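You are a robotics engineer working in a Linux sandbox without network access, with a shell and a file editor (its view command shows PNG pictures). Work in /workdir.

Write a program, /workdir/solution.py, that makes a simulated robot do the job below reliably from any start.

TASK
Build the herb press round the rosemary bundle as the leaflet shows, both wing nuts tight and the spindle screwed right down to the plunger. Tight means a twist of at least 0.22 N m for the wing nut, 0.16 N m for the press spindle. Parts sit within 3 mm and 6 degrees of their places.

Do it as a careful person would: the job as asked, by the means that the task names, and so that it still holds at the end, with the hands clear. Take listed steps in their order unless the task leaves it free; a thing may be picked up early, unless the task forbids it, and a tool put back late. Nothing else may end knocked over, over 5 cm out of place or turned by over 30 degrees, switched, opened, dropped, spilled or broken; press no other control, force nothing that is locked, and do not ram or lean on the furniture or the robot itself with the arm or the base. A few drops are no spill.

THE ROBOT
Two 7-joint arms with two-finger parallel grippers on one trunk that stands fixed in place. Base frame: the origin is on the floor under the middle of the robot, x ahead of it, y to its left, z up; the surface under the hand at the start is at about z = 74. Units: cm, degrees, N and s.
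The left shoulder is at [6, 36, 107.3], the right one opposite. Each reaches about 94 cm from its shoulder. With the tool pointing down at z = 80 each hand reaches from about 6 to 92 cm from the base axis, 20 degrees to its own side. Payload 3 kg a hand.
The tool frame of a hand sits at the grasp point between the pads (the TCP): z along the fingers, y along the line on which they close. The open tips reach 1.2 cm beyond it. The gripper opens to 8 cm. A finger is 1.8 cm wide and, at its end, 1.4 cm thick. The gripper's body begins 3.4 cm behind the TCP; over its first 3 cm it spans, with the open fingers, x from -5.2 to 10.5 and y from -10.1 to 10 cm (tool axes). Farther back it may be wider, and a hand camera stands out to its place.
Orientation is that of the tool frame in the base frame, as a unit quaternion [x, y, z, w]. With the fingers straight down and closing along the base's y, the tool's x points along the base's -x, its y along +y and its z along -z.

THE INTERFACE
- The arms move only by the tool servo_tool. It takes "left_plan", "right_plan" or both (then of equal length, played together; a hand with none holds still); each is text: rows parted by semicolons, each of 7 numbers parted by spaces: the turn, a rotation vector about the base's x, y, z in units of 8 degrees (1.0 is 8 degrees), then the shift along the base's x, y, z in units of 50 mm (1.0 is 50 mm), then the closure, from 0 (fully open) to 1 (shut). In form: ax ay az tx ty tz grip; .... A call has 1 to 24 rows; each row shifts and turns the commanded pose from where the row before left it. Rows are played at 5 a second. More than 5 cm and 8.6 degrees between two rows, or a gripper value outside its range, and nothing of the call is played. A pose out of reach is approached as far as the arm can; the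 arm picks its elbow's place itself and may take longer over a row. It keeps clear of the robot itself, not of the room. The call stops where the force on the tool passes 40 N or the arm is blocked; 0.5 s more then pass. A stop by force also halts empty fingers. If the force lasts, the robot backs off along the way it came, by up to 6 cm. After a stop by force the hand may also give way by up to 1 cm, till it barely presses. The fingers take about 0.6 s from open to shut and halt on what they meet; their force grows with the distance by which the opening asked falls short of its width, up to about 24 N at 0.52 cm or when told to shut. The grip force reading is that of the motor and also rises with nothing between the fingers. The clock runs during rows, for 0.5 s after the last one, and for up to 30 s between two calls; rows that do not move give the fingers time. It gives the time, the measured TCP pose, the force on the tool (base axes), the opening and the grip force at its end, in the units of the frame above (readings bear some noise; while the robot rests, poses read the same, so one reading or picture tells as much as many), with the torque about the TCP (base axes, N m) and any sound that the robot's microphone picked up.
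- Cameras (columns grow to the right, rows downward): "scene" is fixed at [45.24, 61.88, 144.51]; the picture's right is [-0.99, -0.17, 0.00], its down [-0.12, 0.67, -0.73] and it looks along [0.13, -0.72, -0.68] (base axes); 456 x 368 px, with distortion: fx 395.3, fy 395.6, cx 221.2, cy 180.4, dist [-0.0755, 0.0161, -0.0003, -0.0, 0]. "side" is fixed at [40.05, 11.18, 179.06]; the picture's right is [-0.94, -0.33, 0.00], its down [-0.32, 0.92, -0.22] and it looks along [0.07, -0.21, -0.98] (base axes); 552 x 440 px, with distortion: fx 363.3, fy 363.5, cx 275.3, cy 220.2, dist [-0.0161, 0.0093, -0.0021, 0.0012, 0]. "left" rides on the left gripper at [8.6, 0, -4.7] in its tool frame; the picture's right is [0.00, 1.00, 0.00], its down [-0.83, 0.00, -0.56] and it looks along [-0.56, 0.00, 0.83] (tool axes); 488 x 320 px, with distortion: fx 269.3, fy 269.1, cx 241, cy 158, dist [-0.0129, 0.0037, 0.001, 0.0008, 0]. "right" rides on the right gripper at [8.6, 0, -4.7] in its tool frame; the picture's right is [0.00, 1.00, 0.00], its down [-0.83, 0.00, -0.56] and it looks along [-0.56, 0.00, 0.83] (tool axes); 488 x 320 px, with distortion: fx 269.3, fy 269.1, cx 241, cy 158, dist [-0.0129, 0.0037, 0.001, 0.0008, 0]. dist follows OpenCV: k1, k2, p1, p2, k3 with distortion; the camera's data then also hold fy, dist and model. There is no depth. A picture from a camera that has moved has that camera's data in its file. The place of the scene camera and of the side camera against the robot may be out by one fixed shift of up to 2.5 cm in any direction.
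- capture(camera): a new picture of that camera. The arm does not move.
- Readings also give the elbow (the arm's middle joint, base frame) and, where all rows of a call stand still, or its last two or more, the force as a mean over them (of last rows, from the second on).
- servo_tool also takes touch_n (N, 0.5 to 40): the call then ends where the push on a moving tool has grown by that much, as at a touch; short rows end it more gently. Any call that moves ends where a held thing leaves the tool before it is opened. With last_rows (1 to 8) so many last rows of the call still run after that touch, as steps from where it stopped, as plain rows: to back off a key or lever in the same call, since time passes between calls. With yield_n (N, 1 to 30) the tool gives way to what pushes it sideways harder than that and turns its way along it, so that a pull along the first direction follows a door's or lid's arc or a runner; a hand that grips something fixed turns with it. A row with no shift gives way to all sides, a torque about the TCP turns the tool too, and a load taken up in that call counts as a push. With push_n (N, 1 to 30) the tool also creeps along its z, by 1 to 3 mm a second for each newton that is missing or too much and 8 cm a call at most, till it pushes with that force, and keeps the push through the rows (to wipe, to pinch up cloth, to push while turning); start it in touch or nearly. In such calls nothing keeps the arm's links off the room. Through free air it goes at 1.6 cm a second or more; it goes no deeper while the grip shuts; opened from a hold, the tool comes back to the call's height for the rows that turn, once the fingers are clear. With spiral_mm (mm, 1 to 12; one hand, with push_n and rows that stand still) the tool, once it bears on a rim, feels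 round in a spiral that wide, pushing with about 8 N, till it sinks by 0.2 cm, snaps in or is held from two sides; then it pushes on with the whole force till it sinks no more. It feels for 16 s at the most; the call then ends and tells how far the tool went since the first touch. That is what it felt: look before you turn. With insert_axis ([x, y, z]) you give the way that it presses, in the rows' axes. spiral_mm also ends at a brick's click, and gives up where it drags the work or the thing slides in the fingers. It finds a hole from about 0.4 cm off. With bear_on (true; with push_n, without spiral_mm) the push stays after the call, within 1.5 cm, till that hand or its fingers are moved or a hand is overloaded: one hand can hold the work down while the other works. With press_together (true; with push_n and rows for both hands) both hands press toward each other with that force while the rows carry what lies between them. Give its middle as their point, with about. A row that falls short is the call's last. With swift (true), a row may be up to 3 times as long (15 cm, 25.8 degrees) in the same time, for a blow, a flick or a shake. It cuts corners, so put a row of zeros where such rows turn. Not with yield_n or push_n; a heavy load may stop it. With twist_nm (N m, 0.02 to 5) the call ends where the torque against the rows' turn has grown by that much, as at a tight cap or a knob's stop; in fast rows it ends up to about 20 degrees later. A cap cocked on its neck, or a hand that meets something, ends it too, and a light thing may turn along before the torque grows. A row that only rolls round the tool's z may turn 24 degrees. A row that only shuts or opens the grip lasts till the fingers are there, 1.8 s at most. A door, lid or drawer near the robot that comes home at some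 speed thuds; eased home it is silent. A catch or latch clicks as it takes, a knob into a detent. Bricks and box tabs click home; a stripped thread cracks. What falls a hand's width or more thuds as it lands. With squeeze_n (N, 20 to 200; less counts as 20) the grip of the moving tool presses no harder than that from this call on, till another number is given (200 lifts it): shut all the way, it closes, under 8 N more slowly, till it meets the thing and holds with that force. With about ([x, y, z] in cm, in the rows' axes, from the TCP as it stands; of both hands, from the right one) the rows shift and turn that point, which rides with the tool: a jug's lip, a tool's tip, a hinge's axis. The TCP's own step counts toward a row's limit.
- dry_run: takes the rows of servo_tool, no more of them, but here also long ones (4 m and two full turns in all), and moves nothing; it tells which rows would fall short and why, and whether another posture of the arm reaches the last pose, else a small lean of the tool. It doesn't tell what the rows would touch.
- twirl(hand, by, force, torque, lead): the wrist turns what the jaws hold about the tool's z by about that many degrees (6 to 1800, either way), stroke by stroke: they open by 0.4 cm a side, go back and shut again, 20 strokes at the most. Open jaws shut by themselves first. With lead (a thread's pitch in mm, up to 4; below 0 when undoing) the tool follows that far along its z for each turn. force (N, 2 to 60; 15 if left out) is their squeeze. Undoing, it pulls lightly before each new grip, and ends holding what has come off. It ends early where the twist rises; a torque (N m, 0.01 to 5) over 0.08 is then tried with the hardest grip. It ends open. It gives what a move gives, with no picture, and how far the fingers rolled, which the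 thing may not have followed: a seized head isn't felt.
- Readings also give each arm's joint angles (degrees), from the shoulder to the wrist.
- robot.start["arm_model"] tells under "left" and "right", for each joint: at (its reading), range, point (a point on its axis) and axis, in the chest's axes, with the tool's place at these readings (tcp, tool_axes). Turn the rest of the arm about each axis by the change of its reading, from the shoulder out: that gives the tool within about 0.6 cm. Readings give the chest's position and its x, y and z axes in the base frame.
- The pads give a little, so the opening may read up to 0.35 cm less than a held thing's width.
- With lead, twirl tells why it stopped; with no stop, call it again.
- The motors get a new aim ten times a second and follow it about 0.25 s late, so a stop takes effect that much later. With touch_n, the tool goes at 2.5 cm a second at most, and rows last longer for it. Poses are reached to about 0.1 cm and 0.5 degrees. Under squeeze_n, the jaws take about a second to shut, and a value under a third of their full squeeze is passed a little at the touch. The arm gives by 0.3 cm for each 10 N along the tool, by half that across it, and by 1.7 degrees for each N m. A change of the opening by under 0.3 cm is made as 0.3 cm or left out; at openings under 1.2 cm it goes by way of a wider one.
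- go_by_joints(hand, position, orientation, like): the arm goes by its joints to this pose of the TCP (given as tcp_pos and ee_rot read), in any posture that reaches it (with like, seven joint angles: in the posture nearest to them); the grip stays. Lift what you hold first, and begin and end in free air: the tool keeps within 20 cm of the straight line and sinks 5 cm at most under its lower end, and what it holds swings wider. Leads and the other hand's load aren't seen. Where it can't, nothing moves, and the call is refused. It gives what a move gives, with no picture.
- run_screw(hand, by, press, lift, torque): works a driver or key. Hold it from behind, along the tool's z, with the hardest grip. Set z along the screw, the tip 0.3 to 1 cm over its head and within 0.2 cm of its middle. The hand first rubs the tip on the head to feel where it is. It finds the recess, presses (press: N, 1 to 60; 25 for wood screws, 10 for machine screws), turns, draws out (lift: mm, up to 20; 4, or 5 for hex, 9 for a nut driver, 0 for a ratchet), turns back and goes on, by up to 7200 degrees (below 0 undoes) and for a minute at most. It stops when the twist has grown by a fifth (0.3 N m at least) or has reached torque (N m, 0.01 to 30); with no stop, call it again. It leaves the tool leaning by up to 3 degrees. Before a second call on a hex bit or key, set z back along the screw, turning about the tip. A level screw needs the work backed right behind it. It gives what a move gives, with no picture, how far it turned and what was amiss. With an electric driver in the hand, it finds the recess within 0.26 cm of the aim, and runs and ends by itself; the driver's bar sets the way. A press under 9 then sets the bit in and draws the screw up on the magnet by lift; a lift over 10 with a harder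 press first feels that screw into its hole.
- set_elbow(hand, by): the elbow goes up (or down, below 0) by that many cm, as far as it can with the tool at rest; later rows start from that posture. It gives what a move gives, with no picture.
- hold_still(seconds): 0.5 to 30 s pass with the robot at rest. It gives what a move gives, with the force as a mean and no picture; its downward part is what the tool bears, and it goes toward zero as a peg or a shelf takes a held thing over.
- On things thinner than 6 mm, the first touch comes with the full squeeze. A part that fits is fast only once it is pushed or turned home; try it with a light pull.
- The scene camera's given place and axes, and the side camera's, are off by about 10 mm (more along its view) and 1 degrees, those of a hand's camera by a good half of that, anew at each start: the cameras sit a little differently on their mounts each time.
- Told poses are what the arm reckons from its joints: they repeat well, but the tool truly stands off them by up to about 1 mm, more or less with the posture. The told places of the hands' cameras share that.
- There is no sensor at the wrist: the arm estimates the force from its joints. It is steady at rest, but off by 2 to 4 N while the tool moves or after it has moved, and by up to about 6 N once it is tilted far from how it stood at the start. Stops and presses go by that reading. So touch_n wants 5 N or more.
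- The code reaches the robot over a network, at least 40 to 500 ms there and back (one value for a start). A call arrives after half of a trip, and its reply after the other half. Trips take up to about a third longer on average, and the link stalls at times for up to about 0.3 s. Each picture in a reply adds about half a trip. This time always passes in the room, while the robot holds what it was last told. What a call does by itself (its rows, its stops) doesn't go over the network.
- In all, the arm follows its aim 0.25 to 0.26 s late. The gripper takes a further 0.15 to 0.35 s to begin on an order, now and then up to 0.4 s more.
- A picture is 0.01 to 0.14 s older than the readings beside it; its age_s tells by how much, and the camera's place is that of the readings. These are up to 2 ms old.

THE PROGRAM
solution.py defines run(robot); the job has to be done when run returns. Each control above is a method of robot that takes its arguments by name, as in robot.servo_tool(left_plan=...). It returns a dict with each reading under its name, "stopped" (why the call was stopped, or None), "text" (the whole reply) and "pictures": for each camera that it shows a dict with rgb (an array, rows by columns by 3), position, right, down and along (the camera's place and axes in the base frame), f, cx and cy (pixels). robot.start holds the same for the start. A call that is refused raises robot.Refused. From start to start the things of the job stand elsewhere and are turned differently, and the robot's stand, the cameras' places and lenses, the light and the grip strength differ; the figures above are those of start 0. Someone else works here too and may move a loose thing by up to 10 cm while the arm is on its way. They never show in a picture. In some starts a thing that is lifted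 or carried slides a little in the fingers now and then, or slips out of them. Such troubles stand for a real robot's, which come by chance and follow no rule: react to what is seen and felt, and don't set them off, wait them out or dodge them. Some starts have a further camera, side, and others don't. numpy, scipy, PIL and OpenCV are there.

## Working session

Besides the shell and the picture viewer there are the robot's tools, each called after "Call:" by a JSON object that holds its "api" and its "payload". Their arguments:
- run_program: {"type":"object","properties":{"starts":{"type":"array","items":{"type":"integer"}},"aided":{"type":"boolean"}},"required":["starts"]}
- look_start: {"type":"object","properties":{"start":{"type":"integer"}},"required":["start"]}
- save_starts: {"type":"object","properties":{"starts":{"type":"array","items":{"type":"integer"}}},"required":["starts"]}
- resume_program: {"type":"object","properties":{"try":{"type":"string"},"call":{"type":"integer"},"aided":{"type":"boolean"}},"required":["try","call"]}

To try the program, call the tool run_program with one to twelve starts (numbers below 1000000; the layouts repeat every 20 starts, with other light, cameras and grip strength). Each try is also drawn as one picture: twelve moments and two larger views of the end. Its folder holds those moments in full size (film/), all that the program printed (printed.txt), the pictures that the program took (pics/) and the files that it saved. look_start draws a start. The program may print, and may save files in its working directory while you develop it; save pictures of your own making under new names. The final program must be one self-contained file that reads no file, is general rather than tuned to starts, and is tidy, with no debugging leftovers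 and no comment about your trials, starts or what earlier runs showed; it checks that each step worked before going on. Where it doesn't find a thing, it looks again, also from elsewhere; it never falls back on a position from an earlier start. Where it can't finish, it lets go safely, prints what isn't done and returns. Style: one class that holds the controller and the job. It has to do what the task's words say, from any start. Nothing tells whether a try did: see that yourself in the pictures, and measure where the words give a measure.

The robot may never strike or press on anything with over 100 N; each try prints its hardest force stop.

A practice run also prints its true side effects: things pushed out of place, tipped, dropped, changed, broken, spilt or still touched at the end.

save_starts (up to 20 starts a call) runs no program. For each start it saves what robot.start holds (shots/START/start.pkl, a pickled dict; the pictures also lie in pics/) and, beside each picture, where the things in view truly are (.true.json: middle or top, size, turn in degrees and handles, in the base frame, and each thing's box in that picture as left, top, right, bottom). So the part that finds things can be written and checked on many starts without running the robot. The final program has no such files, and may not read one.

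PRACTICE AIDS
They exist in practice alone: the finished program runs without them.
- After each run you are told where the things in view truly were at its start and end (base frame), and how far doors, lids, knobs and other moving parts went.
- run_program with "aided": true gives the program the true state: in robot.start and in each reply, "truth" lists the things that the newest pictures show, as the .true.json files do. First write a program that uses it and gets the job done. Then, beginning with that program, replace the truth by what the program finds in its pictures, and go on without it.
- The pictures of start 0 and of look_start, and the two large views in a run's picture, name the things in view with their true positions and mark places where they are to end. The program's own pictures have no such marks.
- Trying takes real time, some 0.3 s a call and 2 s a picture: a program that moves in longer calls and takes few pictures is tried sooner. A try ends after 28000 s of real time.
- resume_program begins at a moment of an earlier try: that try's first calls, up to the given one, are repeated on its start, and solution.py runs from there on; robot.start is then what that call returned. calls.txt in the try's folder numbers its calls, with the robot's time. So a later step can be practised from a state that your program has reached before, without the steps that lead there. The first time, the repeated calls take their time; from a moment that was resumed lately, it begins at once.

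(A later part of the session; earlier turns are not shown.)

```bash
cd /workdir && sed -n 520,640p src/40_press.py; cat src/10_head.py src/38_plan.py
```

```text
            if not self.holding():
                break
            held = self.now[f"{hand}_moment"][2]
            self.set_jaws(hand, thread.opening)
            tight = abs(held - self.now[f"{hand}_moment"][2]) > thread.torque + 0.14
            if tight or count % 4 == 0:
                view, part.views = self.look(hand), []
                self.follow_press([view])
                if not self.confirm(part, view, (0.08, 0.08, 0.08, 1.5, 1.5, 15)) or not self.is_at(part, target):
                    break
            if tight and part.pose[2, 3] - seated < 0.3:
                self.load = None
                self.back_off(hand)
                return True
            roll, yaw = wrist_roll(hand, self.aim[hand])
            back = 0 if roll > 25 - ROLL else (ROLL - roll) // thread.flats * thread.flats
            level = hand_down(part.pose[:3, 3] + Z * height, yaw)
            self.play({hand: [level] + [turned(level, Z * angle, level[:3, 3]) for angle in np.linspace(0, back, int(back / 23) + 2)[1:]]})
            self.set_jaws(hand, 0)
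        self.set_jaws(hand, thread.opening)
        self.load, part.score = None, 0
        self.back_off(hand)
        return False

    def wanted_shift(self):
        """The shortest free slide of the base after which the left hand reaches its middle and the right one both rods."""
        base = self.part("base")
        spots = [("left", base.pose[:3, 3])] + [("right", apply(base.pose, X * x)) for x in (-ROD_SPREAD, ROD_SPREAD)]
        scene, outline = self.scene(base), apply(base.pose, base.solids[0].points)
        front = min(apply(board.pose, board.cloud)[:, 0].min() for board in self.others(base) if board.kind in FLOORS)

        def drawback(shift):
            excess = max(np.linalg.norm((spot + shift - SHOULDER[hand])[:2]) for hand, spot in spots) - 77
            return 4 * max(excess, 0) + np.linalg.norm(shift)

        nearest = gaps(base.boxes[:1], base.pose, scene)[:-1]
        for shift in sorted(grid((-20, -10, 0), (0, 10, 0), 1), key=drawback):
            path = [shifted(base.pose, shift * share) for share in np.linspace(0, 1, 6)[1:]]
            if outline[:, 0].min() + shift[0] > front or shift[0] == 0:
                if all((gaps(base.boxes[:1], at, scene)[:-1] >= np.minimum(nearest - 0.01, 1.0)).all() for at in path):
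                    return shift
        return np.zeros(3)

    def bring_base_near(self):
        """Slides the base, pinched by its ring, to where both hands can work on it."""
        base = self.part("base")
        for _ in range(4):
            if base.score < LIKELY:
                self.find(base)
            shift, scene = self.wanted_shift(), self.scene(base)
            if np.linalg.norm(shift) < 1.5:
                return
            shift = shift + unit(shift)
            ways = [way for way in self.pickups(base)
                    if all(np.isfinite(pose_cost(way.hand, shifted(way.tool, shift * share), 2, scene)) for share in (0.33, 0.66, 1))]
            way = self.plan(base, ways, None)
            if way and self.grasp(base, way):
                hand, start = way.hand, self.aim[way.hand]
                self.play({hand: [shifted(start, Z * 0.1)] + leg(hand, shifted(start, Z * 0.1), shifted(start, shift + Z * 0.1), 0.8)})
                base.pose, self.load = shifted(base.pose, (self.aim[hand] - start)[:3, 3] * [1, 1, 0]), None
                self.set_jaws(hand, 2)
                self.back_off(hand)
                self.follow_press(self.look_round(base.pose[:3, 3] + 4 * Z, 30), moved=True)

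    # The job

    def steps(self):
        """The leaflet's steps: a name, the kind of part and its place."""
        base, part = self.part("base"), self.part
        yield "drip pan", "pan", place(base, (0, 0, 1.6), entry=0.5)
        yield "drain disc", "disc", place(part("pan"), (0, 0, 0.4), entry=1.1, drop=0.3, opening=6.5)
        yield "sieve tube", "tube", place(part("disc"), (0, 0, 1.2), entry=0.9, opening=6.6)
        yield "rosemary bundle", "bundle", place(part("tube"), (0, 0, 0), entry=6, drop=3.7)
        yield "plunger", "plunger", place(part("tube"), (0, 0, 5), entry=1, drop=0.1)
        for x in (-ROD_SPREAD, ROD_SPREAD):
            yield "sleeve", "sleeve", place(base, (x, 0, 1.6), entry=13.4, drop=1.8)
        yield "crossbar", "crossbar", place(base, (0, 0, 12.6), entry=2.4, yaws=BOTH_WAYS)
        for x in (-ROD_SPREAD, ROD_SPREAD):
            yield "wing nut", "nut", place(base, (x, 0, 14.8), entry=0.2, thread=NUT_THREAD)
        yield "spindle", "spindle", place(part("crossbar"), (0, 0, 1.6), entry=0.2, thread=SPINDLE_THREAD)

    def build(self):
        self.first_look()
        self.bring_base_near()
        for name, kind, target in self.steps():
            loose = [part for part in self.parts if part.kind == kind and not part.mate]
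            self.install(max(loose, key=lambda part: part.score), target)
            self.done.append(name)

    def finish(self):
        """Puts any load down and takes both hands away."""
        if self.holding():
            self.set_down()
        for hand in HANDS:
            self.travel(hand, PARKED[hand])


def run(robot):
    press = HerbPress(robot)
    try:
        press.build()
        print("The press is built, with both wing nuts and the spindle tight.")
    except (RuntimeError, robot.Refused) as trouble:
        print(f"Not done: {trouble}. In place so far: {', '.join(press.done) or 'nothing'}.")
    press.finish()
"""Builds the herb press round the rosemary bundle, in the order of its leaflet.

Lengths are in cm and angles in degrees. Poses are 4 x 4 matrices in the robot's base frame,
unless a name says that they are relative to the tool or to the press.
"""
from itertools import combinations
from types import SimpleNamespace as Record

import cv2
import numpy as np
from scipy.optimize import least_squares
from scipy.spatial.transform import Rotation

HANDS = ("left", "right")
X, Y, Z = np.eye(3)


def changed(record, **changes):
    return Record(**{**vars(record), **changes})


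def unit(v):
    v = np.asarray(v, float)
    return v / np.maximum(np.linalg.norm(v, axis=-1, keepdims=True), 1e-9)


def pose(at=(0, 0, 0), turn=(0, 0, 0)):
    """The pose at a point, turned by a rotation vector or a rotation matrix."""
    turn = np.asarray(turn, float)
    out = np.eye(4)
    out[:3, :3] = turn if turn.ndim == 2 else cv2.Rodrigues(np.radians(turn))[0]
    out[:3, 3] = at
    return out


def frame(at, z, x):
    """The pose at a point with the given z axis and its x axis as near to x as can be."""
    z = unit(z)
    x = unit(x - z * np.dot(x, z))
    return pose(at, np.column_stack([x, np.cross(z, x), z]))


def inverse(a):
    return pose(-a[:3, :3].T @ a[:3, 3], a[:3, :3].T)


def apply(a, points):
    return np.asarray(points, float) @ a[:3, :3].T + a[:3, 3]


def shifted(a, by):
    return pose(a[:3, 3] + by, a[:3, :3])


def turned(a, turn, about):
    """The pose turned about a point by a rotation vector."""
    return pose(about, turn) @ pose(-np.asarray(about, float)) @ a


def turn_between(a, b):
    return Rotation.from_matrix(b[:3, :3] @ a[:3, :3].T).as_rotvec(degrees=True)


def heading(angle):
    angle = np.radians(angle)
    return np.stack([np.cos(angle), np.sin(angle), np.zeros_like(angle)], axis=-1)


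def bearing(v):
    return np.degrees(np.arctan2(v[1], v[0]))


def angle_between(u, v):
    return np.degrees(np.arccos(np.clip(np.dot(unit(u), unit(v)), -1, 1)))


def wrap(angle, period=360.0):
    return (angle + period / 2) % period - period / 2


def hand_down(at, yaw=0.0):
    """The tool pointing down; at yaw 0 its camera is on the robot's side."""
    return frame(at, -Z, -heading(yaw))


def swing_twist(tool):
    """Splits a tool's orientation into its lean from straight down and its yaw."""
    z = tool[:3, 2]
    lean = unit(np.cross(-Z, z)) * angle_between(-Z, z)
    return lean, bearing(-(pose(turn=-lean) @ tool)[:3, 0])




SIDE = {"left": 1, "right": -1}
SHOULDER = {hand: np.array([6, 36 * side, 107.3]) for hand, side in SIDE.items()}
REACH, ROLL = 70.3, 140
HAND_BOXES = np.array([[(-2.1, -10.2, -10.3), (2.1, 10.2, -3.4)], [(-5.2, -1.8, -8.3), (-2.1, 1.8, -4.5)],
                       [(2.1, -1.6, -10.3), (11, 1.6, -4.5)], [(-4.4, -4.4, -16), (4.4, 4.4, -10.3)],
                       [(-6, -6, -27), (6, 6, -16)]])
BOX_CORNERS = grid((0, 0, 0), (1, 1, 1), 1)


def wrist_roll(hand, tool):
    """About how far the last joint stands from the middle of its range, and the yaw that belongs to this reading."""
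    lean, yaw = swing_twist(tool)
    azimuth = bearing(tool[:3, 3] - SHOULDER[hand])
    middle = azimuth - 45 * SIDE[hand] - 0.7 * lean @ heading(azimuth)
    return wrap(yaw - middle), middle + wrap(yaw - middle)


def stretch(hand, tool):
    """About how far the wrist is from the shoulder."""
    forearm = unit(heading(bearing(tool[:3, 3] - SHOULDER[hand])) - 0.7 * Z)
    axis = tool[:3, 2]
    return np.linalg.norm(tool[:3, 3] - 20.7 * axis - 8.8 * unit(forearm - axis * (forearm @ axis)) - SHOULDER[hand])


def leg(hand, start, goal, step=4.5, turn=8.0, count=1):
    """The poses from a start to a goal, in even steps, that keep the wrist's roll within its range."""
    ends = np.array([[*tool[:3, 3], *swing_twist(tool)[0], wrist_roll(hand, tool)[1]] for tool in (start, goal)])
    change = ends[1] - ends[0]
    count = max(count, np.linalg.norm(change[:3]) / step, (np.linalg.norm(change[3:6]) + abs(change[6])) / turn)
    return [pose(v[:3], v[3:6]) @ hand_down((0, 0, 0), v[6]) for v in np.linspace(*ends, int(np.ceil(count)) + 1)[1:]]


def plan_text(poses, closure):
    """The rows that lead from each pose to the next."""
    rows = [[*turn_between(a, b) / 8, *(b[:3, 3] - a[:3, 3]) / 5, closure] for a, b in zip(poses, poses[1:])]
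    return ";".join(" ".join(f"{value:.5f}" for value in row) for row in rows)


def camera_pose(eye, target, right=None):
    """The tool's pose with its camera at a point and looking at another."""
    along = unit(np.subtract(target, eye))
    return frame(eye, along, np.cross(Z, along) if right is None else right) @ inverse(CAMERA)


def way_out(tool):
    """The direction in which fingers slide off what they held: upward, or backward if the tool lies flat."""
    across = tool[:3, 1]
    return unit(Z - across * across[2]) if tool[2, 2] < -0.5 else unit(0.1 * Z - tool[:3, 2])


def gaps(boxes, at, scene):
    """How near boxes at a pose come to each thing of a scene, and last to the ground."""
    corners = apply(at, (boxes[:, :1] + BOX_CORNERS * (boxes[:, 1:] - boxes[:, :1])).reshape(-1, 3))
    near = ((scene.points > corners.min(axis=0) - 3) & (scene.points < corners.max(axis=0) + 3)).all(axis=1)
    beyond = np.abs(apply(inverse(at), scene.points[near])[:, None] - boxes.mean(axis=1)) - (boxes[:, 1] - boxes[:, 0]) / 2
    out = np.full(scene.owners[-1] + 1, 3.0)
    np.minimum.at(out, scene.owners[near], np.linalg.norm(np.maximum(beyond, 0), axis=2).min(axis=1))
    return np.append(out, (corners[:, 2] - ground(corners, scene.floors)).min())


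def pose_cost(hand, tool, opening, scene):
    """How awkward a pose is for a hand, and the way out of it; infinite where it is out of reach or touches."""
    roll, reach = wrist_roll(hand, tool)[0], max(stretch(hand, shifted(tool, 7 * k * way_out(tool))) for k in (0, 1))
    if abs(roll) > ROLL or reach > REACH or tool[2, 2] > 0.1:
        return np.inf
    cost = 0.5 * (roll / ROLL) ** 4 + max(reach - 66, 0) ** 2 / 40
    for boxes, least, ample in ((HAND_BOXES, 0.4, 2.5), (finger_boxes(opening), 0.02, 0.9)):
        gap = gaps(boxes, tool, scene)
        if gap.min() > least:
            gap = np.min([gap] + [gaps(boxes, shifted(tool, out * way_out(tool)), scene) for out in (2, 5)], axis=0)
        if gap.min() <= least:
            return np.inf
        cost += ample * (np.maximum(1 - gap[:-1] / ample, 0) ** 2).sum()
    return cost


def grips(at, opening, widths, leans, yaws=range(0, 360, 15), cost=0.0, nudge=np.eye(4), low=False):
    """Ways to take a part: the tool at a point of it, leaning about the line of closing, at any of the yaws about its axis."""
    return [Record(tool=pose(at, Y * lean) @ hand_down((0, 0, 0)) @ nudge, opening=opening, widths=widths, yaws=yaws,
                   lean=lean, cost=cost + abs(lean) / 50, low=low) for lean in leans]


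def grip_frame(part):
    """The part's pose; if it lies, it is rolled about its axis till its y axis is level."""
    axis = part.pose[:3, 2]
    return part.pose if axis[2] > 0.7 else frame(part.pose[:3, 3], axis, Z)


def grip_pose(part, grip, yaw, floors):
    """The tool's pose for a grip; for a low grip the fingertips are brought down to the ground."""
    tool = grip_frame(part) @ pose(turn=Z * yaw) @ grip.tool
    if grip.low:
        tips = apply(tool, [(x, y * (grip.opening / 2 + 1.42), 1.2) for x in (-0.9, 0.9) for y in (-1, 1)])
        tool = shifted(tool, Z * min(0.03 - (tips[:, 2] - ground(tips, floors)).min(), 1.1))
    return tool


BOTH_WAYS = (0, 180)
SLIGHT = (0, 12, -12, 24, -24)
STEEP = (40, -40, 55, -55, 70, -70, 90, -90)
GRIPS = {
    "base": [grip for flip in BOTH_WAYS for grip in
             grips((0, 5.5, 2.87), 2.0, (0.4, 1.0), SLIGHT, [*range(-30, 31, 15), *range(150, 211, 15)], nudge=pose(turn=Z * flip))],
    "pan": [grip for flip in BOTH_WAYS for grip in grips((0, 4.95, 2.2), 2.6, (0.12, 0.8), SLIGHT, nudge=pose(turn=Z * flip))],
    "disc": grips((0, 0, 2.2), 7.8, (5.5, 6.2), SLIGHT[:3]) + grips((0, 0, 2.6), 7.8, (5.5, 6.2), SLIGHT[1:], cost=0.3),
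    "tube": grips((0, 0, 4.6), 7.6, (4.5, 5.2), SLIGHT + STEEP),
    "bundle": grips((0, 0, 3.9), 6.8, (3.5, 4.3), SLIGHT + STEEP),
    "plunger": grips((0, 0, 2.6), 4.8, (1.4, 2.0), SLIGHT) + grips((0, 0, 2.7), 4.0, (1.4, 2.0), STEEP),
    "sleeve": grips((0, 0, 9.2), 4.6, (1.5, 2.1), SLIGHT) + grips((0, 0, 8), 4.6, (1.5, 2.1), (90, -90), low=True),
    "crossbar": grips((0, 0, 1.4), 6.0, (2.9, 3.4), SLIGHT[:3], BOTH_WAYS)
    + grips((0, 0, 1.8), 4.4, (2.9, 3.4), SLIGHT[:3], BOTH_WAYS, cost=1),
    "nut": grips((0, 0, 1.55), 4.0, (1.3, 1.85), (0,), BOTH_WAYS)
    + grips((0, 0, 1.5), 5.6, (1.3, 4.2), (90, -90, 70, -70), BOTH_WAYS, low=True)
    + [grip for skew in (0, -20, 20, -40, 40) for aside in (0, -0.5, 0.5) for grip in
       grips((0, 0, 1.2), 5.4, (1.0, 4.2), (90, -90, 123, -123), BOTH_WAYS, 1 + abs(skew) / 40 + abs(aside),
             pose(X * aside, Z * skew), low=True)],
    "spindle": grips((0, 0, 7.6), 6.6, (3.7, 4.7), (0,), range(0, 360, 60))
    + [grip for height in (4.6, 3.6, 2.6) for opening in (3.6, 2.2) for back in (0, 0.5) for grip in
       grips((0, 0, height), opening, (0.7, 1.25), (75, -75, 90, -90), BOTH_WAYS,
             (4.6 - height) / 4 + (3.6 - opening) / 5 + back, pose(-Z * back))],
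}


def place(mate, at, entry=0.0, drop=0.0, opening=None, yaws=range(0, 360, 15), snug=True, stance=np.eye(4), thread=None):
    """A place on another part. The first touch may come `entry` above it, and the part is let go `drop` above it."""
    return Record(mate=mate, offset=pose(at), entry=entry, drop=drop, opening=opening, yaws=yaws, snug=snug, stance=stance,
                  thread=thread)


def goal_pose(target, yaw=0.0, above=0.0):
    return target.mate.pose @ target.offset @ pose(Z * above, Z * yaw) @ target.stance


NUT_THREAD = Record(pitch=0.14, depth=0.8, flats=180, opening=5.2, torque=0.22)
SPINDLE_THREAD = Record(pitch=0.5, depth=2.5, flats=60, opening=5.8, torque=0.16)
TAPS = 0.15 * np.array([0 * X, X, -X, Y, -Y])
PARKED = {hand: hand_down([45, 48 * side, 104]) for hand, side in SIDE.items()}
WORK_AREA = ((38, -62), (92, 58))
SURVEY = [((44, 26, 112), (64, 28), None), ((58, 50, 108), (66, 28), None), ((72, 44, 113), (74, 36), -Y),
          ((76, 22, 113), (74, 16), -Y), ((66, 22, 104), (68, -2), None), ((44, 16, 108), (64, 0), None),
          ((56, 8, 108), (70, 30), None)]
SURVEY_ORDER = {"left": (0, 1, 2, 3, 4, 5, 6), "right": (6, 5, 4, 1, 2, 3, 0)}
```

```bash
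cd /workdir && cat src/20_shapes.py src/25_parts.py; cat dev/log.py lg.py
```

```text
def loop_samples(corners, gap):
    """Evenly spread points along a closed polygon, with the direction of the polygon at each."""
    sides = np.roll(corners, -1, axis=0) - corners
    lengths = np.linalg.norm(sides, axis=1)
    ends = np.cumsum(lengths)
    count = max(int(ends[-1] / gap), 10)
    along = (np.arange(count) + 0.5) * ends[-1] / count
    k = np.searchsorted(ends, along)
    return corners[k] + sides[k] * (1 - (ends[k] - along) / lengths[k])[:, None], unit(sides[k])


def circle(radius, count=96, start=0.0):
    return radius * heading(start + np.arange(count) * 360.0 / count)[:, :2]


def rounded_box(half_x, half_y, radius):
    signs = np.repeat([[1, 1], [-1, 1], [-1, -1], [1, -1]], 6, axis=0)
    return circle(radius, 24, 7.5) + signs * [half_x - radius, half_y - radius]


def solid(colour, section, z0, z1, bore=0.0, place=None, gap=0.3):
    """A prism along z over a convex outline, or a cylinder where the section is a radius; it may be bored."""
    place = np.eye(4) if place is None else place
    radius = section if np.isscalar(section) else 0.0
    outline = circle(radius) if radius else np.array(section, float)
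    normals = unit((np.roll(outline, -1, axis=0) - outline) @ [[0, -1], [1, 0]])
    loops = [outline] + ([circle(bore)] if bore else [])
    edges = [loop_samples(np.column_stack([loop, np.full(len(loop), z)]), gap) for loop in loops for z in (z0, z1)]
    rim = loop_samples(np.column_stack([outline, np.zeros(len(outline))]), 2 * gap)[0]
    levels = np.linspace(z0, z1, 2 * int((z1 - z0) / gap / 2 + 1) + 1)[1::2]
    inner = rim.mean(axis=0) + bore * unit(rim)
    shares = np.linspace(0, 1, 2 * int(np.linalg.norm(rim - inner, axis=1).min() / gap / 2 + 1) + 1)[1::2]
    skin = [rim + Z * z for z in levels] + [inner + (rim - inner) * s + Z * z for s in shares for z in (z0, z1)]
    return Record(colour=colour, place=place, back=inverse(place), radius=radius, bore=bore, z0=z0, z1=z1, gap=gap,
                  outline=outline, normals=normals, offsets=(normals * outline).sum(axis=1), skin=apply(place, np.vstack(skin)),
                  points=apply(place, np.vstack([e[0] for e in edges])),
                  tangents=np.vstack([e[1] for e in edges]) @ place[:3, :3].T)


def block(x0, x1, y0, y1, z0, z1):
    return solid("any", [(x0, y0), (x1, y0), (x1, y1), (x0, y1)], z0, z1, gap=1.0)


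def cylinder_span(start, way, radius):
    a = np.maximum((way[:, :2] ** 2).sum(axis=1), 1e-12)
    b = (start[:, :2] * way[:, :2]).sum(axis=1)
    root = np.sqrt(np.maximum(b * b - a * ((start[:, :2] ** 2).sum(axis=1) - radius ** 2), 0))
    return (-b - root) / a, (-b + root) / a


def hidden(solids, points, eye, grow=-0.03):
    """Tells which points lie behind or inside the solids, seen from the eye."""
    out = np.zeros(len(points), bool)
    for s in solids:
        start = apply(s.back, points)
        way = apply(s.back, eye) - start
        way[np.abs(way) < 1e-9] = 1e-9
        low, high = (s.z0 - grow - start[:, 2]) / way[:, 2], (s.z1 + grow - start[:, 2]) / way[:, 2]
        enter, leave = np.maximum(np.minimum(low, high), 0), np.minimum(np.maximum(low, high), 1)
        if s.radius:
            near, far = cylinder_span(start, way, s.radius + grow)
        else:
            rate = way[:, :2] @ s.normals.T + 1e-12
            cross = (s.offsets + grow - start[:, :2] @ s.normals.T) / rate
            near, far = np.where(rate < 0, cross, -1).max(axis=1), np.where(rate > 0, cross, 2).min(axis=1)
        enter, leave = np.maximum(enter, near), np.minimum(leave, far)
        inside = leave - enter
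        if s.bore:
            near, far = cylinder_span(start, way, max(s.bore - grow, 0))
            inside -= np.maximum(np.minimum(leave, far) - np.maximum(enter, near), 0)
        out |= inside > 1e-4
    return out


def contour(solids, eye):
    """The edges and outlines of solids that the eye can see: points and their tangents."""
    points, tangents = [s.points for s in solids], [s.tangents for s in solids]
    for s in solids:
        if s.z1 - s.z0 > 2.5 * s.gap:
            levels = np.arange(s.z0 + s.gap / 2, s.z1, s.gap)
            facing = s.normals @ apply(s.back, eye)[:2] > s.offsets
            for foot in s.outline[facing != np.roll(facing, 1)]:
                points.append(apply(s.place, [*foot, 0] + np.outer(levels, Z)))
                tangents.append(np.tile(s.place[:3, 2], (len(levels), 1)))
    points, tangents = np.vstack(points), np.vstack(tangents)
    seen = ~hidden(solids, points, eye)
    return points[seen], tangents[seen]


def project(view, points):
    """Pixels and depths of points of the base frame."""
    local = (points - view.eye[:3, 3]) @ view.eye[:3, :3]
    depth = local[..., 2]
    x, y = (np.clip(local[..., k] / np.maximum(depth, 1e-3), -1.6, 1.6) for k in (0, 1))
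    k1, k2, p1, p2, k3 = view.dist
    r2 = x * x + y * y
    gain = 1 + r2 * (k1 + r2 * (k2 + r2 * k3))
    u = x * gain + 2 * p1 * x * y + p2 * (r2 + 2 * x * x)
    v = y * gain + 2 * p2 * x * y + p1 * (r2 + 2 * y * y)
    return np.stack([u, v], axis=-1) * view.focal + view.centre, depth


def sample(image, pixels):
    """The image's values at an array of pixels, which has two leading dimensions."""
    return cv2.remap(image, pixels.astype(np.float32), None, cv2.INTER_LINEAR, borderMode=cv2.BORDER_REPLICATE)


def wing(turn):
    outline = [(0.7, 0.12), (1.41, 0.39), (2.0, 1.4), (1.76, 2.18), (1.13, 2.1), (0.7, 1.05)]
    return solid("glinting", outline, -0.18, 0.18, place=pose(turn=Z * turn) @ pose(turn=X * 90), gap=0.15)


def pair(colour, radius, z0, z1, gap):
    return [solid(colour, radius, z0, z1, place=pose(X * x), gap=gap) for x in (-ROD_SPREAD, ROD_SPREAD)]


TABLE = 74.0
BOARD = 0.8
ROD_SPREAD = 7.8
SHAPES = {
    "base": [solid("teal", rounded_box(10, 6.4, 1.5), 0, 1.5, gap=0.5), solid("teal", 5.85, 1.5, 2.1, 5.2, gap=0.5),
             *pair("steel", 0.38, 1.5, 14.9, 0.4)],
    "pan": [solid("steel", 5.1, 0, 3.2, 4.8, gap=0.4), solid("steel", 4.8, 0, 0.4, gap=0.6), solid("steel", 0.4, 0.4, 1.4)],
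    "disc": [solid("white", 3.0, 0, 2.1, 2.55), solid("white", 2.55, 0, 1.2, 0.43)],
    "tube": [solid("steel", 2.5, 0, 6, 2.2)],
    "bundle": [solid("green", 2.02, 0.5, 4.5), solid("green", 1.57, 0, 5)],
    "plunger": [solid("red", 2.15, 0, 0.8), solid("red", 0.9, 0.8, 3.4)],
    "sleeve": [solid("black", 0.95, 0, 11, 0.45)],
    "crossbar": [solid("brown", rounded_box(9.5, 1.6, 0.55), 0, 1.4, 0.6), solid("brass", 1.3, 1.4, 1.8, 0.72, gap=0.2),
                 *pair("black", 0.43, 1.35, 1.4, 0.2)],
    "nut": [solid("glinting", 0.82, 0, 1.2, 0.38, gap=0.15), wing(0), wing(180)],
    "spindle": [solid("glinting", 0.46, 0, 6.65, gap=0.2), solid("black", circle(2.3, 6, 30), 6.65, 8.2, gap=0.2)],
    "left board": [solid("wood", rounded_box(13.5, 15.5, 0.05), 0, 0.8, gap=1.0)],
    "right board": [solid("wood", rounded_box(13.5, 15.5, 0.05), 0, 0.8, gap=1.0),
                    solid("wood", rounded_box(1.8, 1.8, 0.05), 0.8, 4.3, 0.6, pose([8, 3, 0]), gap=0.8),
                    *[solid("wood", 0.35, 0.8, 3.0, place=pose([x, 7, 0]), gap=1.0) for x in (-9, -2)]],
}
COLOURS = {
    "teal": [(-0.39, -0.05, -0.7), (0.17, 0.17, 0.7)],
    "wood": [(0.2, 0.34, -0.4), (0.08, 0.13, 0.45)],
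    "green": [(0.06, 0.33, -0.56), (0.07, 0.14, 0.5)],
    "red": [(0.9, 0.16, -0.9), (0.33, 0.3, 0.7)],
    "brown": [(0.3, 0.3, -1.15), (0.12, 0.2, 0.35)],
    "brass": [(0.23, 0.68, -0.74), (0.12, 0.18, 0.55)],
    "black": [(0.04, 0.05, -1.45), (0.14, 0.2, 0.5)],
    "steel": [(0.02, 0.04, -0.35), (0.1, 0.16, 0.8)],
    "white": [(0.0, 0.03, -0.1), (0.08, 0.13, 0.55)],
}




import re, pickle, time, traceback, functools
LOG = Record(f=None, depth=0, views=[], truth={}, t0=time.time(), tag='')
TRUE = {'base':'press base','pan':'drip pan','disc':'drain disc','tube':'sieve tube','bundle':'rosemary bundle','plunger':'red plunger','crossbar':'wooden crossbar','sleeve':'black sleeve','nut':'wing nut','spindle':'press spindle'}
def P(*a):
    LOG.f.write('  '*LOG.depth+' '.join(str(x) for x in a)+'\n'); LOG.f.flush()
def r2(v,n=2): return '['+' '.join(f'{x:.{n}f}' for x in np.ravel(v))+']'
def err(part):
    l=LOG.truth.get(TRUE.get(part.kind),[])
    s=f'{part.kind} {r2(centre(part))} tilt {angle_between(part.pose[:3,2],Z):.1f} sc {part.score:.2f}'
    if not l: return s
    t=min(l,key=lambda t:np.linalg.norm(centre(part)-t['centre']))
    return s+f" ERR {r2(centre(part)-t['centre'])} ttilt {t['tilt']} yaw {bearing(part.pose[:,0]):.0f}/{t['yaw']:.0f}"
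def tl(h,T):
    l,y=swing_twist(T); return f'{h[0]} {r2(T[:3,3],1)} lean {np.linalg.norm(l):.0f} roll {wrist_roll(h,T)[0]:.0f} str {stretch(h,T):.0f}'
def brief(x):
    if isinstance(x,Record):
        if hasattr(x,'kind'): return err(x)
        if hasattr(x,'grip') and hasattr(x,'tool'): return f'way({tl(x.hand,x.tool)} glean {x.grip.lean} at {r2(x.grip.tool[:3,3],1)} cost {x.cost:.1f})'
        if hasattr(x,'mate'): return f'on {x.mate.kind} {r2(x.offset[:3,3],1)}'
        if hasattr(x,'image'): return f'view{x.no}'
        return '.'
    if isinstance(x,np.ndarray): return r2(x[:3,3]) if x.shape==(4,4) else r2(x)
    if isinstance(x,list): return f'list{len(x)}'
    if isinstance(x,(float,np.floating)): return f'{x:.2f}'
    if isinstance(x,tuple): return ''
    return str(x)
def wrap_method(name,enter=True):
    f=getattr(HerbPress,name)
    @functools.wraps(f)
    def g(self,*a,**k):
        if enter: P(f'> {name}',*[brief(x) for x in a],f't={self.now["time_s"]} n={LOG.n}')
        LOG.depth+=1
        try: r=f(self,*a,**k)
        finally: LOG.depth-=1
        extra=''
        if name in('confirm','find','let_go','screw_down') and hasattr(a[0],'kind'): extra=err(a[0])
        if name=='measure_load': extra=err(self.load.part)+f' held {r2(self.load.held[:3,3])} ax {r2(self.load.held[:3,2])} x {r2(self.load.held[:3,0])} {max(LOG.rates)}'
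        if name=='lower': extra=f'left {self.aim[a[0]][2,3]-a[1]:.2f}'
        if name=='confirm': extra+=f' rate {LOG.rates[-1]}'
        if name=='follow_press': extra=err(self.part('base'))+f' fit {LOG.fit:.2f}'
        if name=='first_look': extra=''.join('\n    '+err(p) for p in self.parts)
        if name in('confirm','measure_load'): LOG.rates=[]
        P(f'< {name}' if enter else f'- {name} '+' '.join(brief(x) for x in a[:2]),'=',brief(r),extra)
        return r
    setattr(HerbPress,name,g)
for n in 'first_look find look_closer look_round survey grasp put insert let_go set_down install screw_down bring_base_near'.split(): wrap_method(n)
for n in 'confirm follow_press measure_load plan lower stroke wanted_shift'.split(): wrap_method(n,False)
LOG.rates=[]; LOG.n=0; LOG.fit=0
_rate,_fit,_call,_snap,_reach=rate,fit_pose,HerbPress.call,HerbPress.snap,HerbPress.in_reach
def rate(*a,**k):
    r=_rate(*a,**k); LOG.rates.append(round(float(r),2)); return r
def fit_pose(*a,**k):
    LOG.fit=_fit(*a,**k); return LOG.fit
def note(r):
    if r.get('truth'):
        T={}
        for t in r['truth']: T.setdefault(t['name'],[]).append(t)
        LOG.truth.update(T)
def call(self,control,**k):
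    r=_call(self,control,**k); LOG.n+=1; note(r)
    if control=='servo_tool':
        h='left' if 'left_plan' in k else 'right'; n=self.now
        extra=[l for l in n['text'].split('\n') if l and not re.match(r'(time_s|left_|right_|chest|truth|\w+ joints allow|\w+ hand: (played|all))',l)]
        opts={a:b for a,b in k.items() if 'plan' not in a}; rows=k[h+'_plan'].count(';')+1
        if opts or r['stopped'] or rows==1 or any('heard' in l or 'reach' in l for l in extra):
            P(f". {LOG.n} {h[0]}{rows} {opts or ''} p={n[h+'_tcp_pos']} F={n[h+'_ft_force']} M={n[h+'_moment'][2]} w={n[h+'_gripper_width']} g={n[h+'_finger_force']} q7={n[h+'_joint angles'][6]}",'STOP' if r['stopped'] else '',' | '.join(extra).replace("the commanded pose now lies on the row's line, as far along as the tool got",'')[:330])
    return r
def snap(self,hand):
    v=_snap(self,hand); v.no=len(LOG.views)
    LOG.views.append(dict(pic={k:(cv2.imencode('.png',x)[1] if k=='rgb' else x) for k,x in self.now['pictures'][hand].items()},hand=hand,width=self.width(hand),truth=self.now.get('truth'),n=LOG.n,t=self.now['time_s'],
        parts=[(p.kind,p.pose.copy(),p.mate is not None) for p in self.parts],held=self.load and (self.load.part.kind,self.load.held.copy())))
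    return v
def in_reach(self,hand,*tools):
    r=_reach(self,hand,*tools); LOG.n+=1
    if not r: P('  unreachable',tl(hand,tools[-1]))
    return r
HerbPress.call,HerbPress.snap,HerbPress.in_reach=call,snap,in_reach
_init=HerbPress.__init__
def init(self,robot): _init(self,robot); LOG.press=self
HerbPress.__init__=init
_run=run
def run(robot):
    LOG.f=open('out.txt','w'); note(robot.start)
    try: _run(robot)
    except Exception: P(traceback.format_exc()); print('CRASH',traceback.format_exc()[-300:])
    finally:
        s=LOG.press; P('end',s.now['time_s'],'real',round(time.time()-LOG.t0),s.done)
        print('t',s.now['time_s'],'real',round(time.time()-LOG.t0))
        pickle.dump(dict(views=LOG.views,bias=s.bias,mounts=s.mounts,white=s.white,leaflet=s.leaflet,parts=[(p.kind,p.pose,p.mate is not None) for p in s.parts]),open('log.pkl','wb'))
import sys,re
run=sys.argv[1]; a=sys.argv[2] if len(sys.argv)>2 else ''; n=int(sys.argv[3]) if len(sys.argv)>3 else 10**6
import glob
L=open(sorted(glob.glob(f'runs/{run}'))[-1]+'/out.txt').read().split('\n')
on=not a; last=''; k=0
for l in L:
    if a and re.search(a,l): on=True
    if not on: continue
    s=l.strip()
    if re.match(r'< (put|grasp|insert) = True|< (let_go|install|set_down|look_round|survey)|> (look_round|survey|let_go)',s): continue
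    if s.startswith('- confirm'): s='- confirm '+s[s.index('view'):]
    if s.startswith('- plan'): s='- plan '+s[s.index('list'):]
    if s.startswith('> grasp'): s='> grasp '+s[s.index(' t='):]
    if s.startswith('- follow_press'): s='- follow '+s[s.index('ERR') if 'ERR' in s else s.index('base'):]
    s=re.sub(r'stops so far[^|]*','',s).replace('the force on the tool changed by as much as was asked','touch').replace(' (right hand)','').replace(' (left hand)','')
    if re.match(r'\. \d+ [lr]1  p',s) and 'heard' not in s and 'STOP' not in s and '-v' not in sys.argv: continue
    if s==last: continue
    last=s; print(' '*((len(l)-len(l.lstrip()))//2)+s[:230]); k+=1
    if k>=n: break
```

```bash
cd /workdir && cat src/30_vision.py
```

```text
CAMERA = frame([8.6, 0, -4.7], [-0.5625, 0, 0.8268], Y)


def finger_boxes(width):
    """The two fingers at an opening, as low and high corners of boxes in the tool's frame."""
    links = [(0.9, 0, 1.42, -0.7, 1.2), (1.0, 0.2, 2.0, -2.0, -0.7), (1.1, 0.3, 2.65, -3.4, -2.0)]
    return np.sort([[(-half, side * (width / 2 + inner), z0), (half, side * (width / 2 + outer), z1)]
                    for half, inner, outer, z0, z1 in links for side in (-1, 1)], axis=1)


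def pad_edges():
    """The tip and side edges of the open pads, in the tool's frame: points and tangents."""
    tips = [(0.9, side * y, 0.984) for side in (-1, 1) for y in np.linspace(4.2, 4.75, 6)]
    sides = [(0.9, side * 4.947, z) for side in (-1, 1) for z in np.linspace(-0.4, 0.8, 7)]
    return np.array(tips + sides), np.array([Y] * len(tips) + [Z] * len(sides))


def make_view(picture, hand, width):
    """A hand camera's picture, with the pose of the tool that took it."""
    axes = np.column_stack([picture["right"], picture["down"], picture["along"]])
    told = pose(picture["position"], Rotation.from_matrix(axes).as_matrix())
    image = cv2.GaussianBlur(picture["rgb"].astype(np.float32), (0, 0), 0.7)
    return Record(hand=hand, tool=told @ inverse(CAMERA), eye=told, width=width, image=image,
                  fingers=[block(*box.T.ravel()) for box in finger_boxes(width)],
                  focal=np.array([picture["f"], picture.get("fy", picture["f"])]),
                  centre=np.array([picture["cx"], picture["cy"]]), dist=np.array(picture.get("dist", np.zeros(5)), float))


def rays(view, pixels):
    """The directions of pixels in the camera's frame."""
    matrix = np.array([[view.focal[0], 0, view.centre[0]], [0, view.focal[1], view.centre[1]], [0, 0, 1]])
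    flat = cv2.undistortPoints(np.asarray(pixels, float)[:, None], matrix, view.dist)[:, 0]
    return unit(np.column_stack([flat, np.ones(len(flat))]))


def features(view):
    """Rays and descriptors of the distinct spots in a picture, without those on the fingers."""
    grey = cv2.normalize(view.image.mean(axis=2), None, 0, 255, cv2.NORM_MINMAX).astype(np.uint8)
    spots, codes = cv2.SIFT_create(700, contrastThreshold=0.015, enable_precise_upscale=True).detectAndCompute(grey, None)
    if len(spots) < 2:
        return Record(rays=np.zeros((0, 3)), codes=np.zeros((0, 128)), sizes=np.zeros(0))
    ways = rays(view, [spot.pt for spot in spots])
    free = ~hidden(view.fingers, apply(CAMERA, 30 * ways), CAMERA[:3, 3], grow=1.0)
    return Record(rays=ways[free], codes=np.sqrt(codes / codes.sum(axis=1, keepdims=True))[free],
                  sizes=np.array([spot.size for spot in spots])[free])


def skew_error(a, b, baseline):
    """By how many pixels two rays from the ends of a baseline miss each other."""
    across_a, across_b = np.cross(baseline, a), np.cross(baseline, b)
    return 270 * (across_a * b).sum(axis=-1) / np.sqrt((across_a ** 2).sum(axis=-1) + (across_b ** 2).sum(axis=-1) + 1e-9)


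def ray_depths(a, b, gap):
    """How far along two rays, whose starts lie a gap apart, they come nearest."""
    cosine, along_a, along_b = (a * b).sum(axis=-1), (a * gap).sum(axis=-1), (b * gap).sum(axis=-1)
    sine2 = np.maximum(1 - cosine ** 2, 1e-9)
    return (along_a - cosine * along_b) / sine2, (cosine * along_a - along_b) / sine2


def pair_features(views, found, mount, band, ratio):
    """The spots that two views share: the views' numbers, the rays and the spot's size."""
    pairs = []
    for i, j in combinations(range(len(views)), 2):
        one, other = views[i].tool @ mount, views[j].tool @ mount
        gap = other[:3, 3] - one[:3, 3]
        if np.linalg.norm(gap) < 5 or min(len(found[i].rays), len(found[j].rays)) < 2:
            continue
        unlike = np.sqrt(np.maximum(2 - 2 * found[i].codes @ found[j].codes.T, 0))
        p, q = np.nonzero(unlike < 0.62)
        a, b = found[i].rays[p] @ one[:3, :3].T, found[j].rays[q] @ other[:3, :3].T
        possible = (np.abs(skew_error(a, b, unit(gap))) < band) & (np.min(ray_depths(a, b, gap), axis=0) > 10)
        table = np.full(unlike.shape, 0.62)
        table[p[possible], q[possible]] = unlike[p[possible], q[possible]]
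        best, second = np.partition(table, 1, axis=1)[:, :2].T
        partner = table.argmin(axis=1)
        for k in np.nonzero((best < ratio * second) & (table.argmin(axis=0)[partner] == np.arange(len(best))))[0]:
            pairs.append((i, j, found[i].rays[k], found[j].rays[partner[k]], max(found[i].sizes[k], found[j].sizes[partner[k]])))
    return [np.array(column) for column in zip(*pairs)]


def calibrate(views):
    """Finds how a camera sits on its hand, and the points in space that its views share."""
    found = [features(view) for view in views]
    tools = np.array([view.tool for view in views])
    change = np.zeros(6)

    def lines(trial):
        eyes = tools @ CAMERA @ pose(trial[:3], trial[3:])
        return (np.einsum("nij,nj->ni", eyes[first, :3, :3], a), np.einsum("nij,nj->ni", eyes[second, :3, :3], b),
                eyes[first, :3, 3], eyes[second, :3, 3] - eyes[first, :3, 3])

    def misses(trial):
        u, v, _, gap = lines(trial)
        return np.concatenate([skew_error(u, v, unit(gap)) / np.sqrt(1 + (sizes / 5) ** 2), 0.5 * trial])

    for band, ratio, scales in ((14, 0.72, (3, 1)), (2.5, 0.85, (1, 0.4))):
        pairs = pair_features(views, found, CAMERA @ pose(change[:3], change[3:]), band, ratio)
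        if not pairs:
            return CAMERA, np.zeros((0, 3))
        first, second, a, b, sizes = pairs
        for scale in scales:
            change = least_squares(misses, change, loss="cauchy", f_scale=scale, max_nfev=20).x
    u, v, start, gap = lines(change)
    sharp = (np.abs(misses(change)[:-6]) < 0.7) & ((u * v).sum(axis=1) < 0.985)
    return CAMERA @ pose(change[:3], change[3:]), (start + u * ray_depths(u, v, gap)[0][:, None])[sharp]


def make_part(kind, at, solids=None):
    """A part at a pose. Its views are those that show it there; its mate is the part that it is mounted on."""
    solids = solids or SHAPES[kind]
    points = np.vstack([s.points for s in solids])
    middle = (points.min(axis=0) + points.max(axis=0)) / 2
    return Record(kind=kind, solids=solids, pose=at, middle=middle, radius=np.linalg.norm(points - middle, axis=1).max(),
                  cloud=np.vstack([points] + [s.skin for s in solids]), score=0.0, views=[], mate=None,
                  boxes=np.array([[s.points.min(axis=0), s.points.max(axis=0)] for s in solids]))


def joined(parts):
    """Several parts as one, in the frame of the first."""
    solids = []
    for part in parts:
        at = inverse(parts[0].pose) @ part.pose
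        solids += [changed(s, place=at @ s.place, back=inverse(at @ s.place), skin=apply(at, s.skin), points=apply(at, s.points),
                           tangents=s.tangents @ at[:3, :3].T) for s in part.solids]
    return make_part(parts[0].kind, parts[0].pose, solids)


def centre(part):
    return apply(part.pose, part.middle)


def in_sight(view, points, others=()):
    """Tells which points of the base frame the picture shows, with the fingers and other parts in the way."""
    eye = view.eye[:3, 3]
    pixels, depth = project(view, points)
    seen = (depth > 3) & (pixels > 3).all(axis=1) & (pixels < np.array(view.image.shape[1::-1]) - 4).all(axis=1)
    if not seen.any():
        return seen
    back = inverse(view.tool)
    seen[seen] = ~hidden(view.fingers, apply(back, points[seen]), apply(back, eye), grow=0.15)
    for other in others:
        gap, way = centre(other) - eye, points - eye
        share = np.clip(way @ gap / (way ** 2).sum(axis=1), 0, 1)
        near = seen & (np.linalg.norm(way * share[:, None] - gap, axis=1) < other.radius)
        if near.any():
            back = inverse(other.pose)
            seen[near] = ~hidden(other.solids, apply(back, points[near]), apply(back, eye), grow=-0.03)
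    return seen


def visible_edges(view, part, others):
    """The part's edge points that a view shows, and their tangents, in the part's frame."""
    points, tangents = contour(part.solids, apply(inverse(part.pose), view.eye[:3, 3]))
    world = apply(part.pose, points)
    broadside = np.abs((unit(world - view.eye[:3, 3]) * (tangents @ part.pose[:3, :3].T)).sum(axis=1)) < 0.92
    seen = broadside & in_sight(view, world, [other for other in others if other is not part])
    return points[seen], tangents[seen]


def match_edges(view, at, points, tangents, reach):
    """Looks across each edge point of a part at a pose for the picture's edge within some pixels, more from near by."""
    world = apply(at, points)
    pixels, depth = project(view, world)
    zoom = np.clip(24 / depth.mean(), 1, 2.2)
    reach = reach * zoom
    along = unit(project(view, world + 0.02 * tangents @ at[:3, :3].T)[0] - pixels)
    across = along @ [[0, 1], [-1, 0]]
    steps = np.arange(-int(4 * reach) - 4, int(4 * reach) + 5) / 2
    line = pixels[:, None] + across[:, None] * steps[:, None]
    before, middle, after = (sample(view.image, line + along[:, None] * k) for k in (-1.2, 0, 1.2))
    profile = (before + middle + after) / 3
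    slope = np.linalg.norm(profile[:, 2:] - profile[:, :-2], axis=2)
    drift = np.linalg.norm(after - before, axis=2)[:, 2:-2] / 2.4
    strength = np.maximum(slope[:, 1:-1] - drift, 0) / (profile[:, 2:-2].mean(axis=2) + 25)
    peaks = (slope[:, 1:-1] >= slope[:, :-2]) & (slope[:, 1:-1] > slope[:, 2:])
    merit = peaks * np.sqrt(strength) * np.exp(-0.5 * (steps[2:-2] / reach) ** 2)
    row, k = np.arange(len(points)), merit.argmax(axis=1)
    low, top, high = slope[row, k], slope[row, k + 1], slope[row, k + 2]
    offset = steps[k + 2] + 0.25 * np.clip((low - high) / np.minimum(low - 2 * top + high, -1e-9), -2, 2)
    weight = peaks[row, k] * strength[row, k] ** 2 / (strength[row, k] ** 2 + 0.04 ** 2)
    pull = np.stack([((project(view, world + 0.01 * axis)[0] - pixels) * across).sum(axis=1) / 0.01 for axis in np.eye(3)], axis=1)
    return Record(world=world, pixels=pixels, offset=offset, pull=pull, weight=weight,
                  trust=weight / (1 + (offset / (0.6 * reach)) ** 2) / (0.7 * reach) ** 2,
                  met=weight * np.exp(-0.5 * (offset / (0.9 * zoom)) ** 2))


def levers(match, axes):
    """How a shift and a turn in the given axes move each matched point across its edge."""
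    pull = match.pull @ axes[:3, :3]
    return np.hstack([pull, np.radians(np.cross(apply(inverse(axes), match.world), pull))])


def fit_pose(part, views, slack, others=(), axes=None, reaches=(4, 3, 2, 1.5, 1, 1)):
    """Moves a part onto its edges in the views, held by a slack in each of six ways; returns the share of edges met."""
    axes = pose(centre(part)) if axes is None else axes
    stiffness, moved, matches = 1 / np.square(slack), np.zeros(6), []
    for count, reach in enumerate(reaches):
        if count % 3 == 0:
            edges = [(view, *visible_edges(view, part, others)) for view in views]
        matches = [match_edges(view, part.pose, points, tangents, reach) for view, points, tangents in edges if len(points)]
        system, force = np.diag(stiffness), -stiffness * moved
        for match in matches:
            rows = levers(match, axes)
            system += rows.T @ (rows * match.trust[:, None])
            force += rows.T @ (match.trust * match.offset)
        step = np.linalg.solve(system, force)
        moved += step
        part.pose = axes @ pose(step[:3], step[3:]) @ inverse(axes) @ part.pose
    met = np.concatenate([np.zeros(0)] + [match.met for match in matches])
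    return met.sum() / max(len(met), 25)


def fit_mounts(parts, views, mounts, reaches=(2.5, 2, 1.5, 1.5, 1, 1, 1)):
    """Adjusts the cameras' mounts together with the parts' poses until all views agree."""
    size = 6 * (len(parts) + len(HANDS))
    stiffness = 1 / np.square(np.concatenate([[1, 1, 1, 10, 10, 10]] * len(parts) + [[0.3] * 6] * len(HANDS)))
    edges = [(view, k, *visible_edges(view, part, parts)) for view in views for k, part in enumerate(parts)]
    for reach in reaches:
        system, force = np.diag(stiffness), np.zeros(size)
        for view, k, points, tangents in edges:
            if len(points):
                match = match_edges(view, parts[k].pose, points, tangents, reach)
                rows = np.hstack([levers(match, pose(centre(parts[k]))), -levers(match, view.eye)])
                cells = np.concatenate([6 * k + np.arange(6), 6 * (len(parts) + HANDS.index(view.hand)) + np.arange(6)])
                system[np.ix_(cells, cells)] += rows.T @ (rows * match.trust[:, None])
                force[cells] += rows.T @ (match.trust * match.offset)
        for view in views:
            if view.width > 7.9:
                match = match_edges(view, view.tool, *pad_edges(), reach)
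                rows, weights = -levers(match, view.eye), 4 * match.trust
                cells = 6 * (len(parts) + HANDS.index(view.hand)) + np.arange(6)
                system[np.ix_(cells, cells)] += rows.T @ (rows * weights[:, None])
                force[cells] += rows.T @ (weights * match.offset)
        steps = np.linalg.solve(system, force).reshape(-1, 6)
        for part, step in zip(parts, steps):
            part.pose = shifted(turned(part.pose, step[3:], centre(part)), step[:3])
        for hand, step in zip(HANDS, steps[len(parts):]):
            mounts[hand] = mounts[hand] @ pose(step[:3], step[3:])
        for view in views:
            view.eye = view.tool @ mounts[view.hand]


def table_white(views):
    """The colour in which a camera shows the bare table."""
    grid = np.array([(x, y, TABLE) for x in np.arange(45, 92, 2.0) for y in np.arange(-56, 57, 2.0)])
    colours = np.vstack([sample(view.image, project(view, grid[None])[0])[0][in_sight(view, grid)] for view in views])
    return np.median(colours[colours[:, 2] >= np.percentile(colours[:, 2], 65)], axis=0)


def tints(colours, white):
    """Redness, yellowness and brightness against the table's white, all as logarithms."""
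    red, green, blue = np.moveaxis(np.log(np.maximum(colours, 0) / white + 0.06), -1, 0)
    return np.stack([red - green, green - blue, (red + green + blue) / 3], axis=-1)
```

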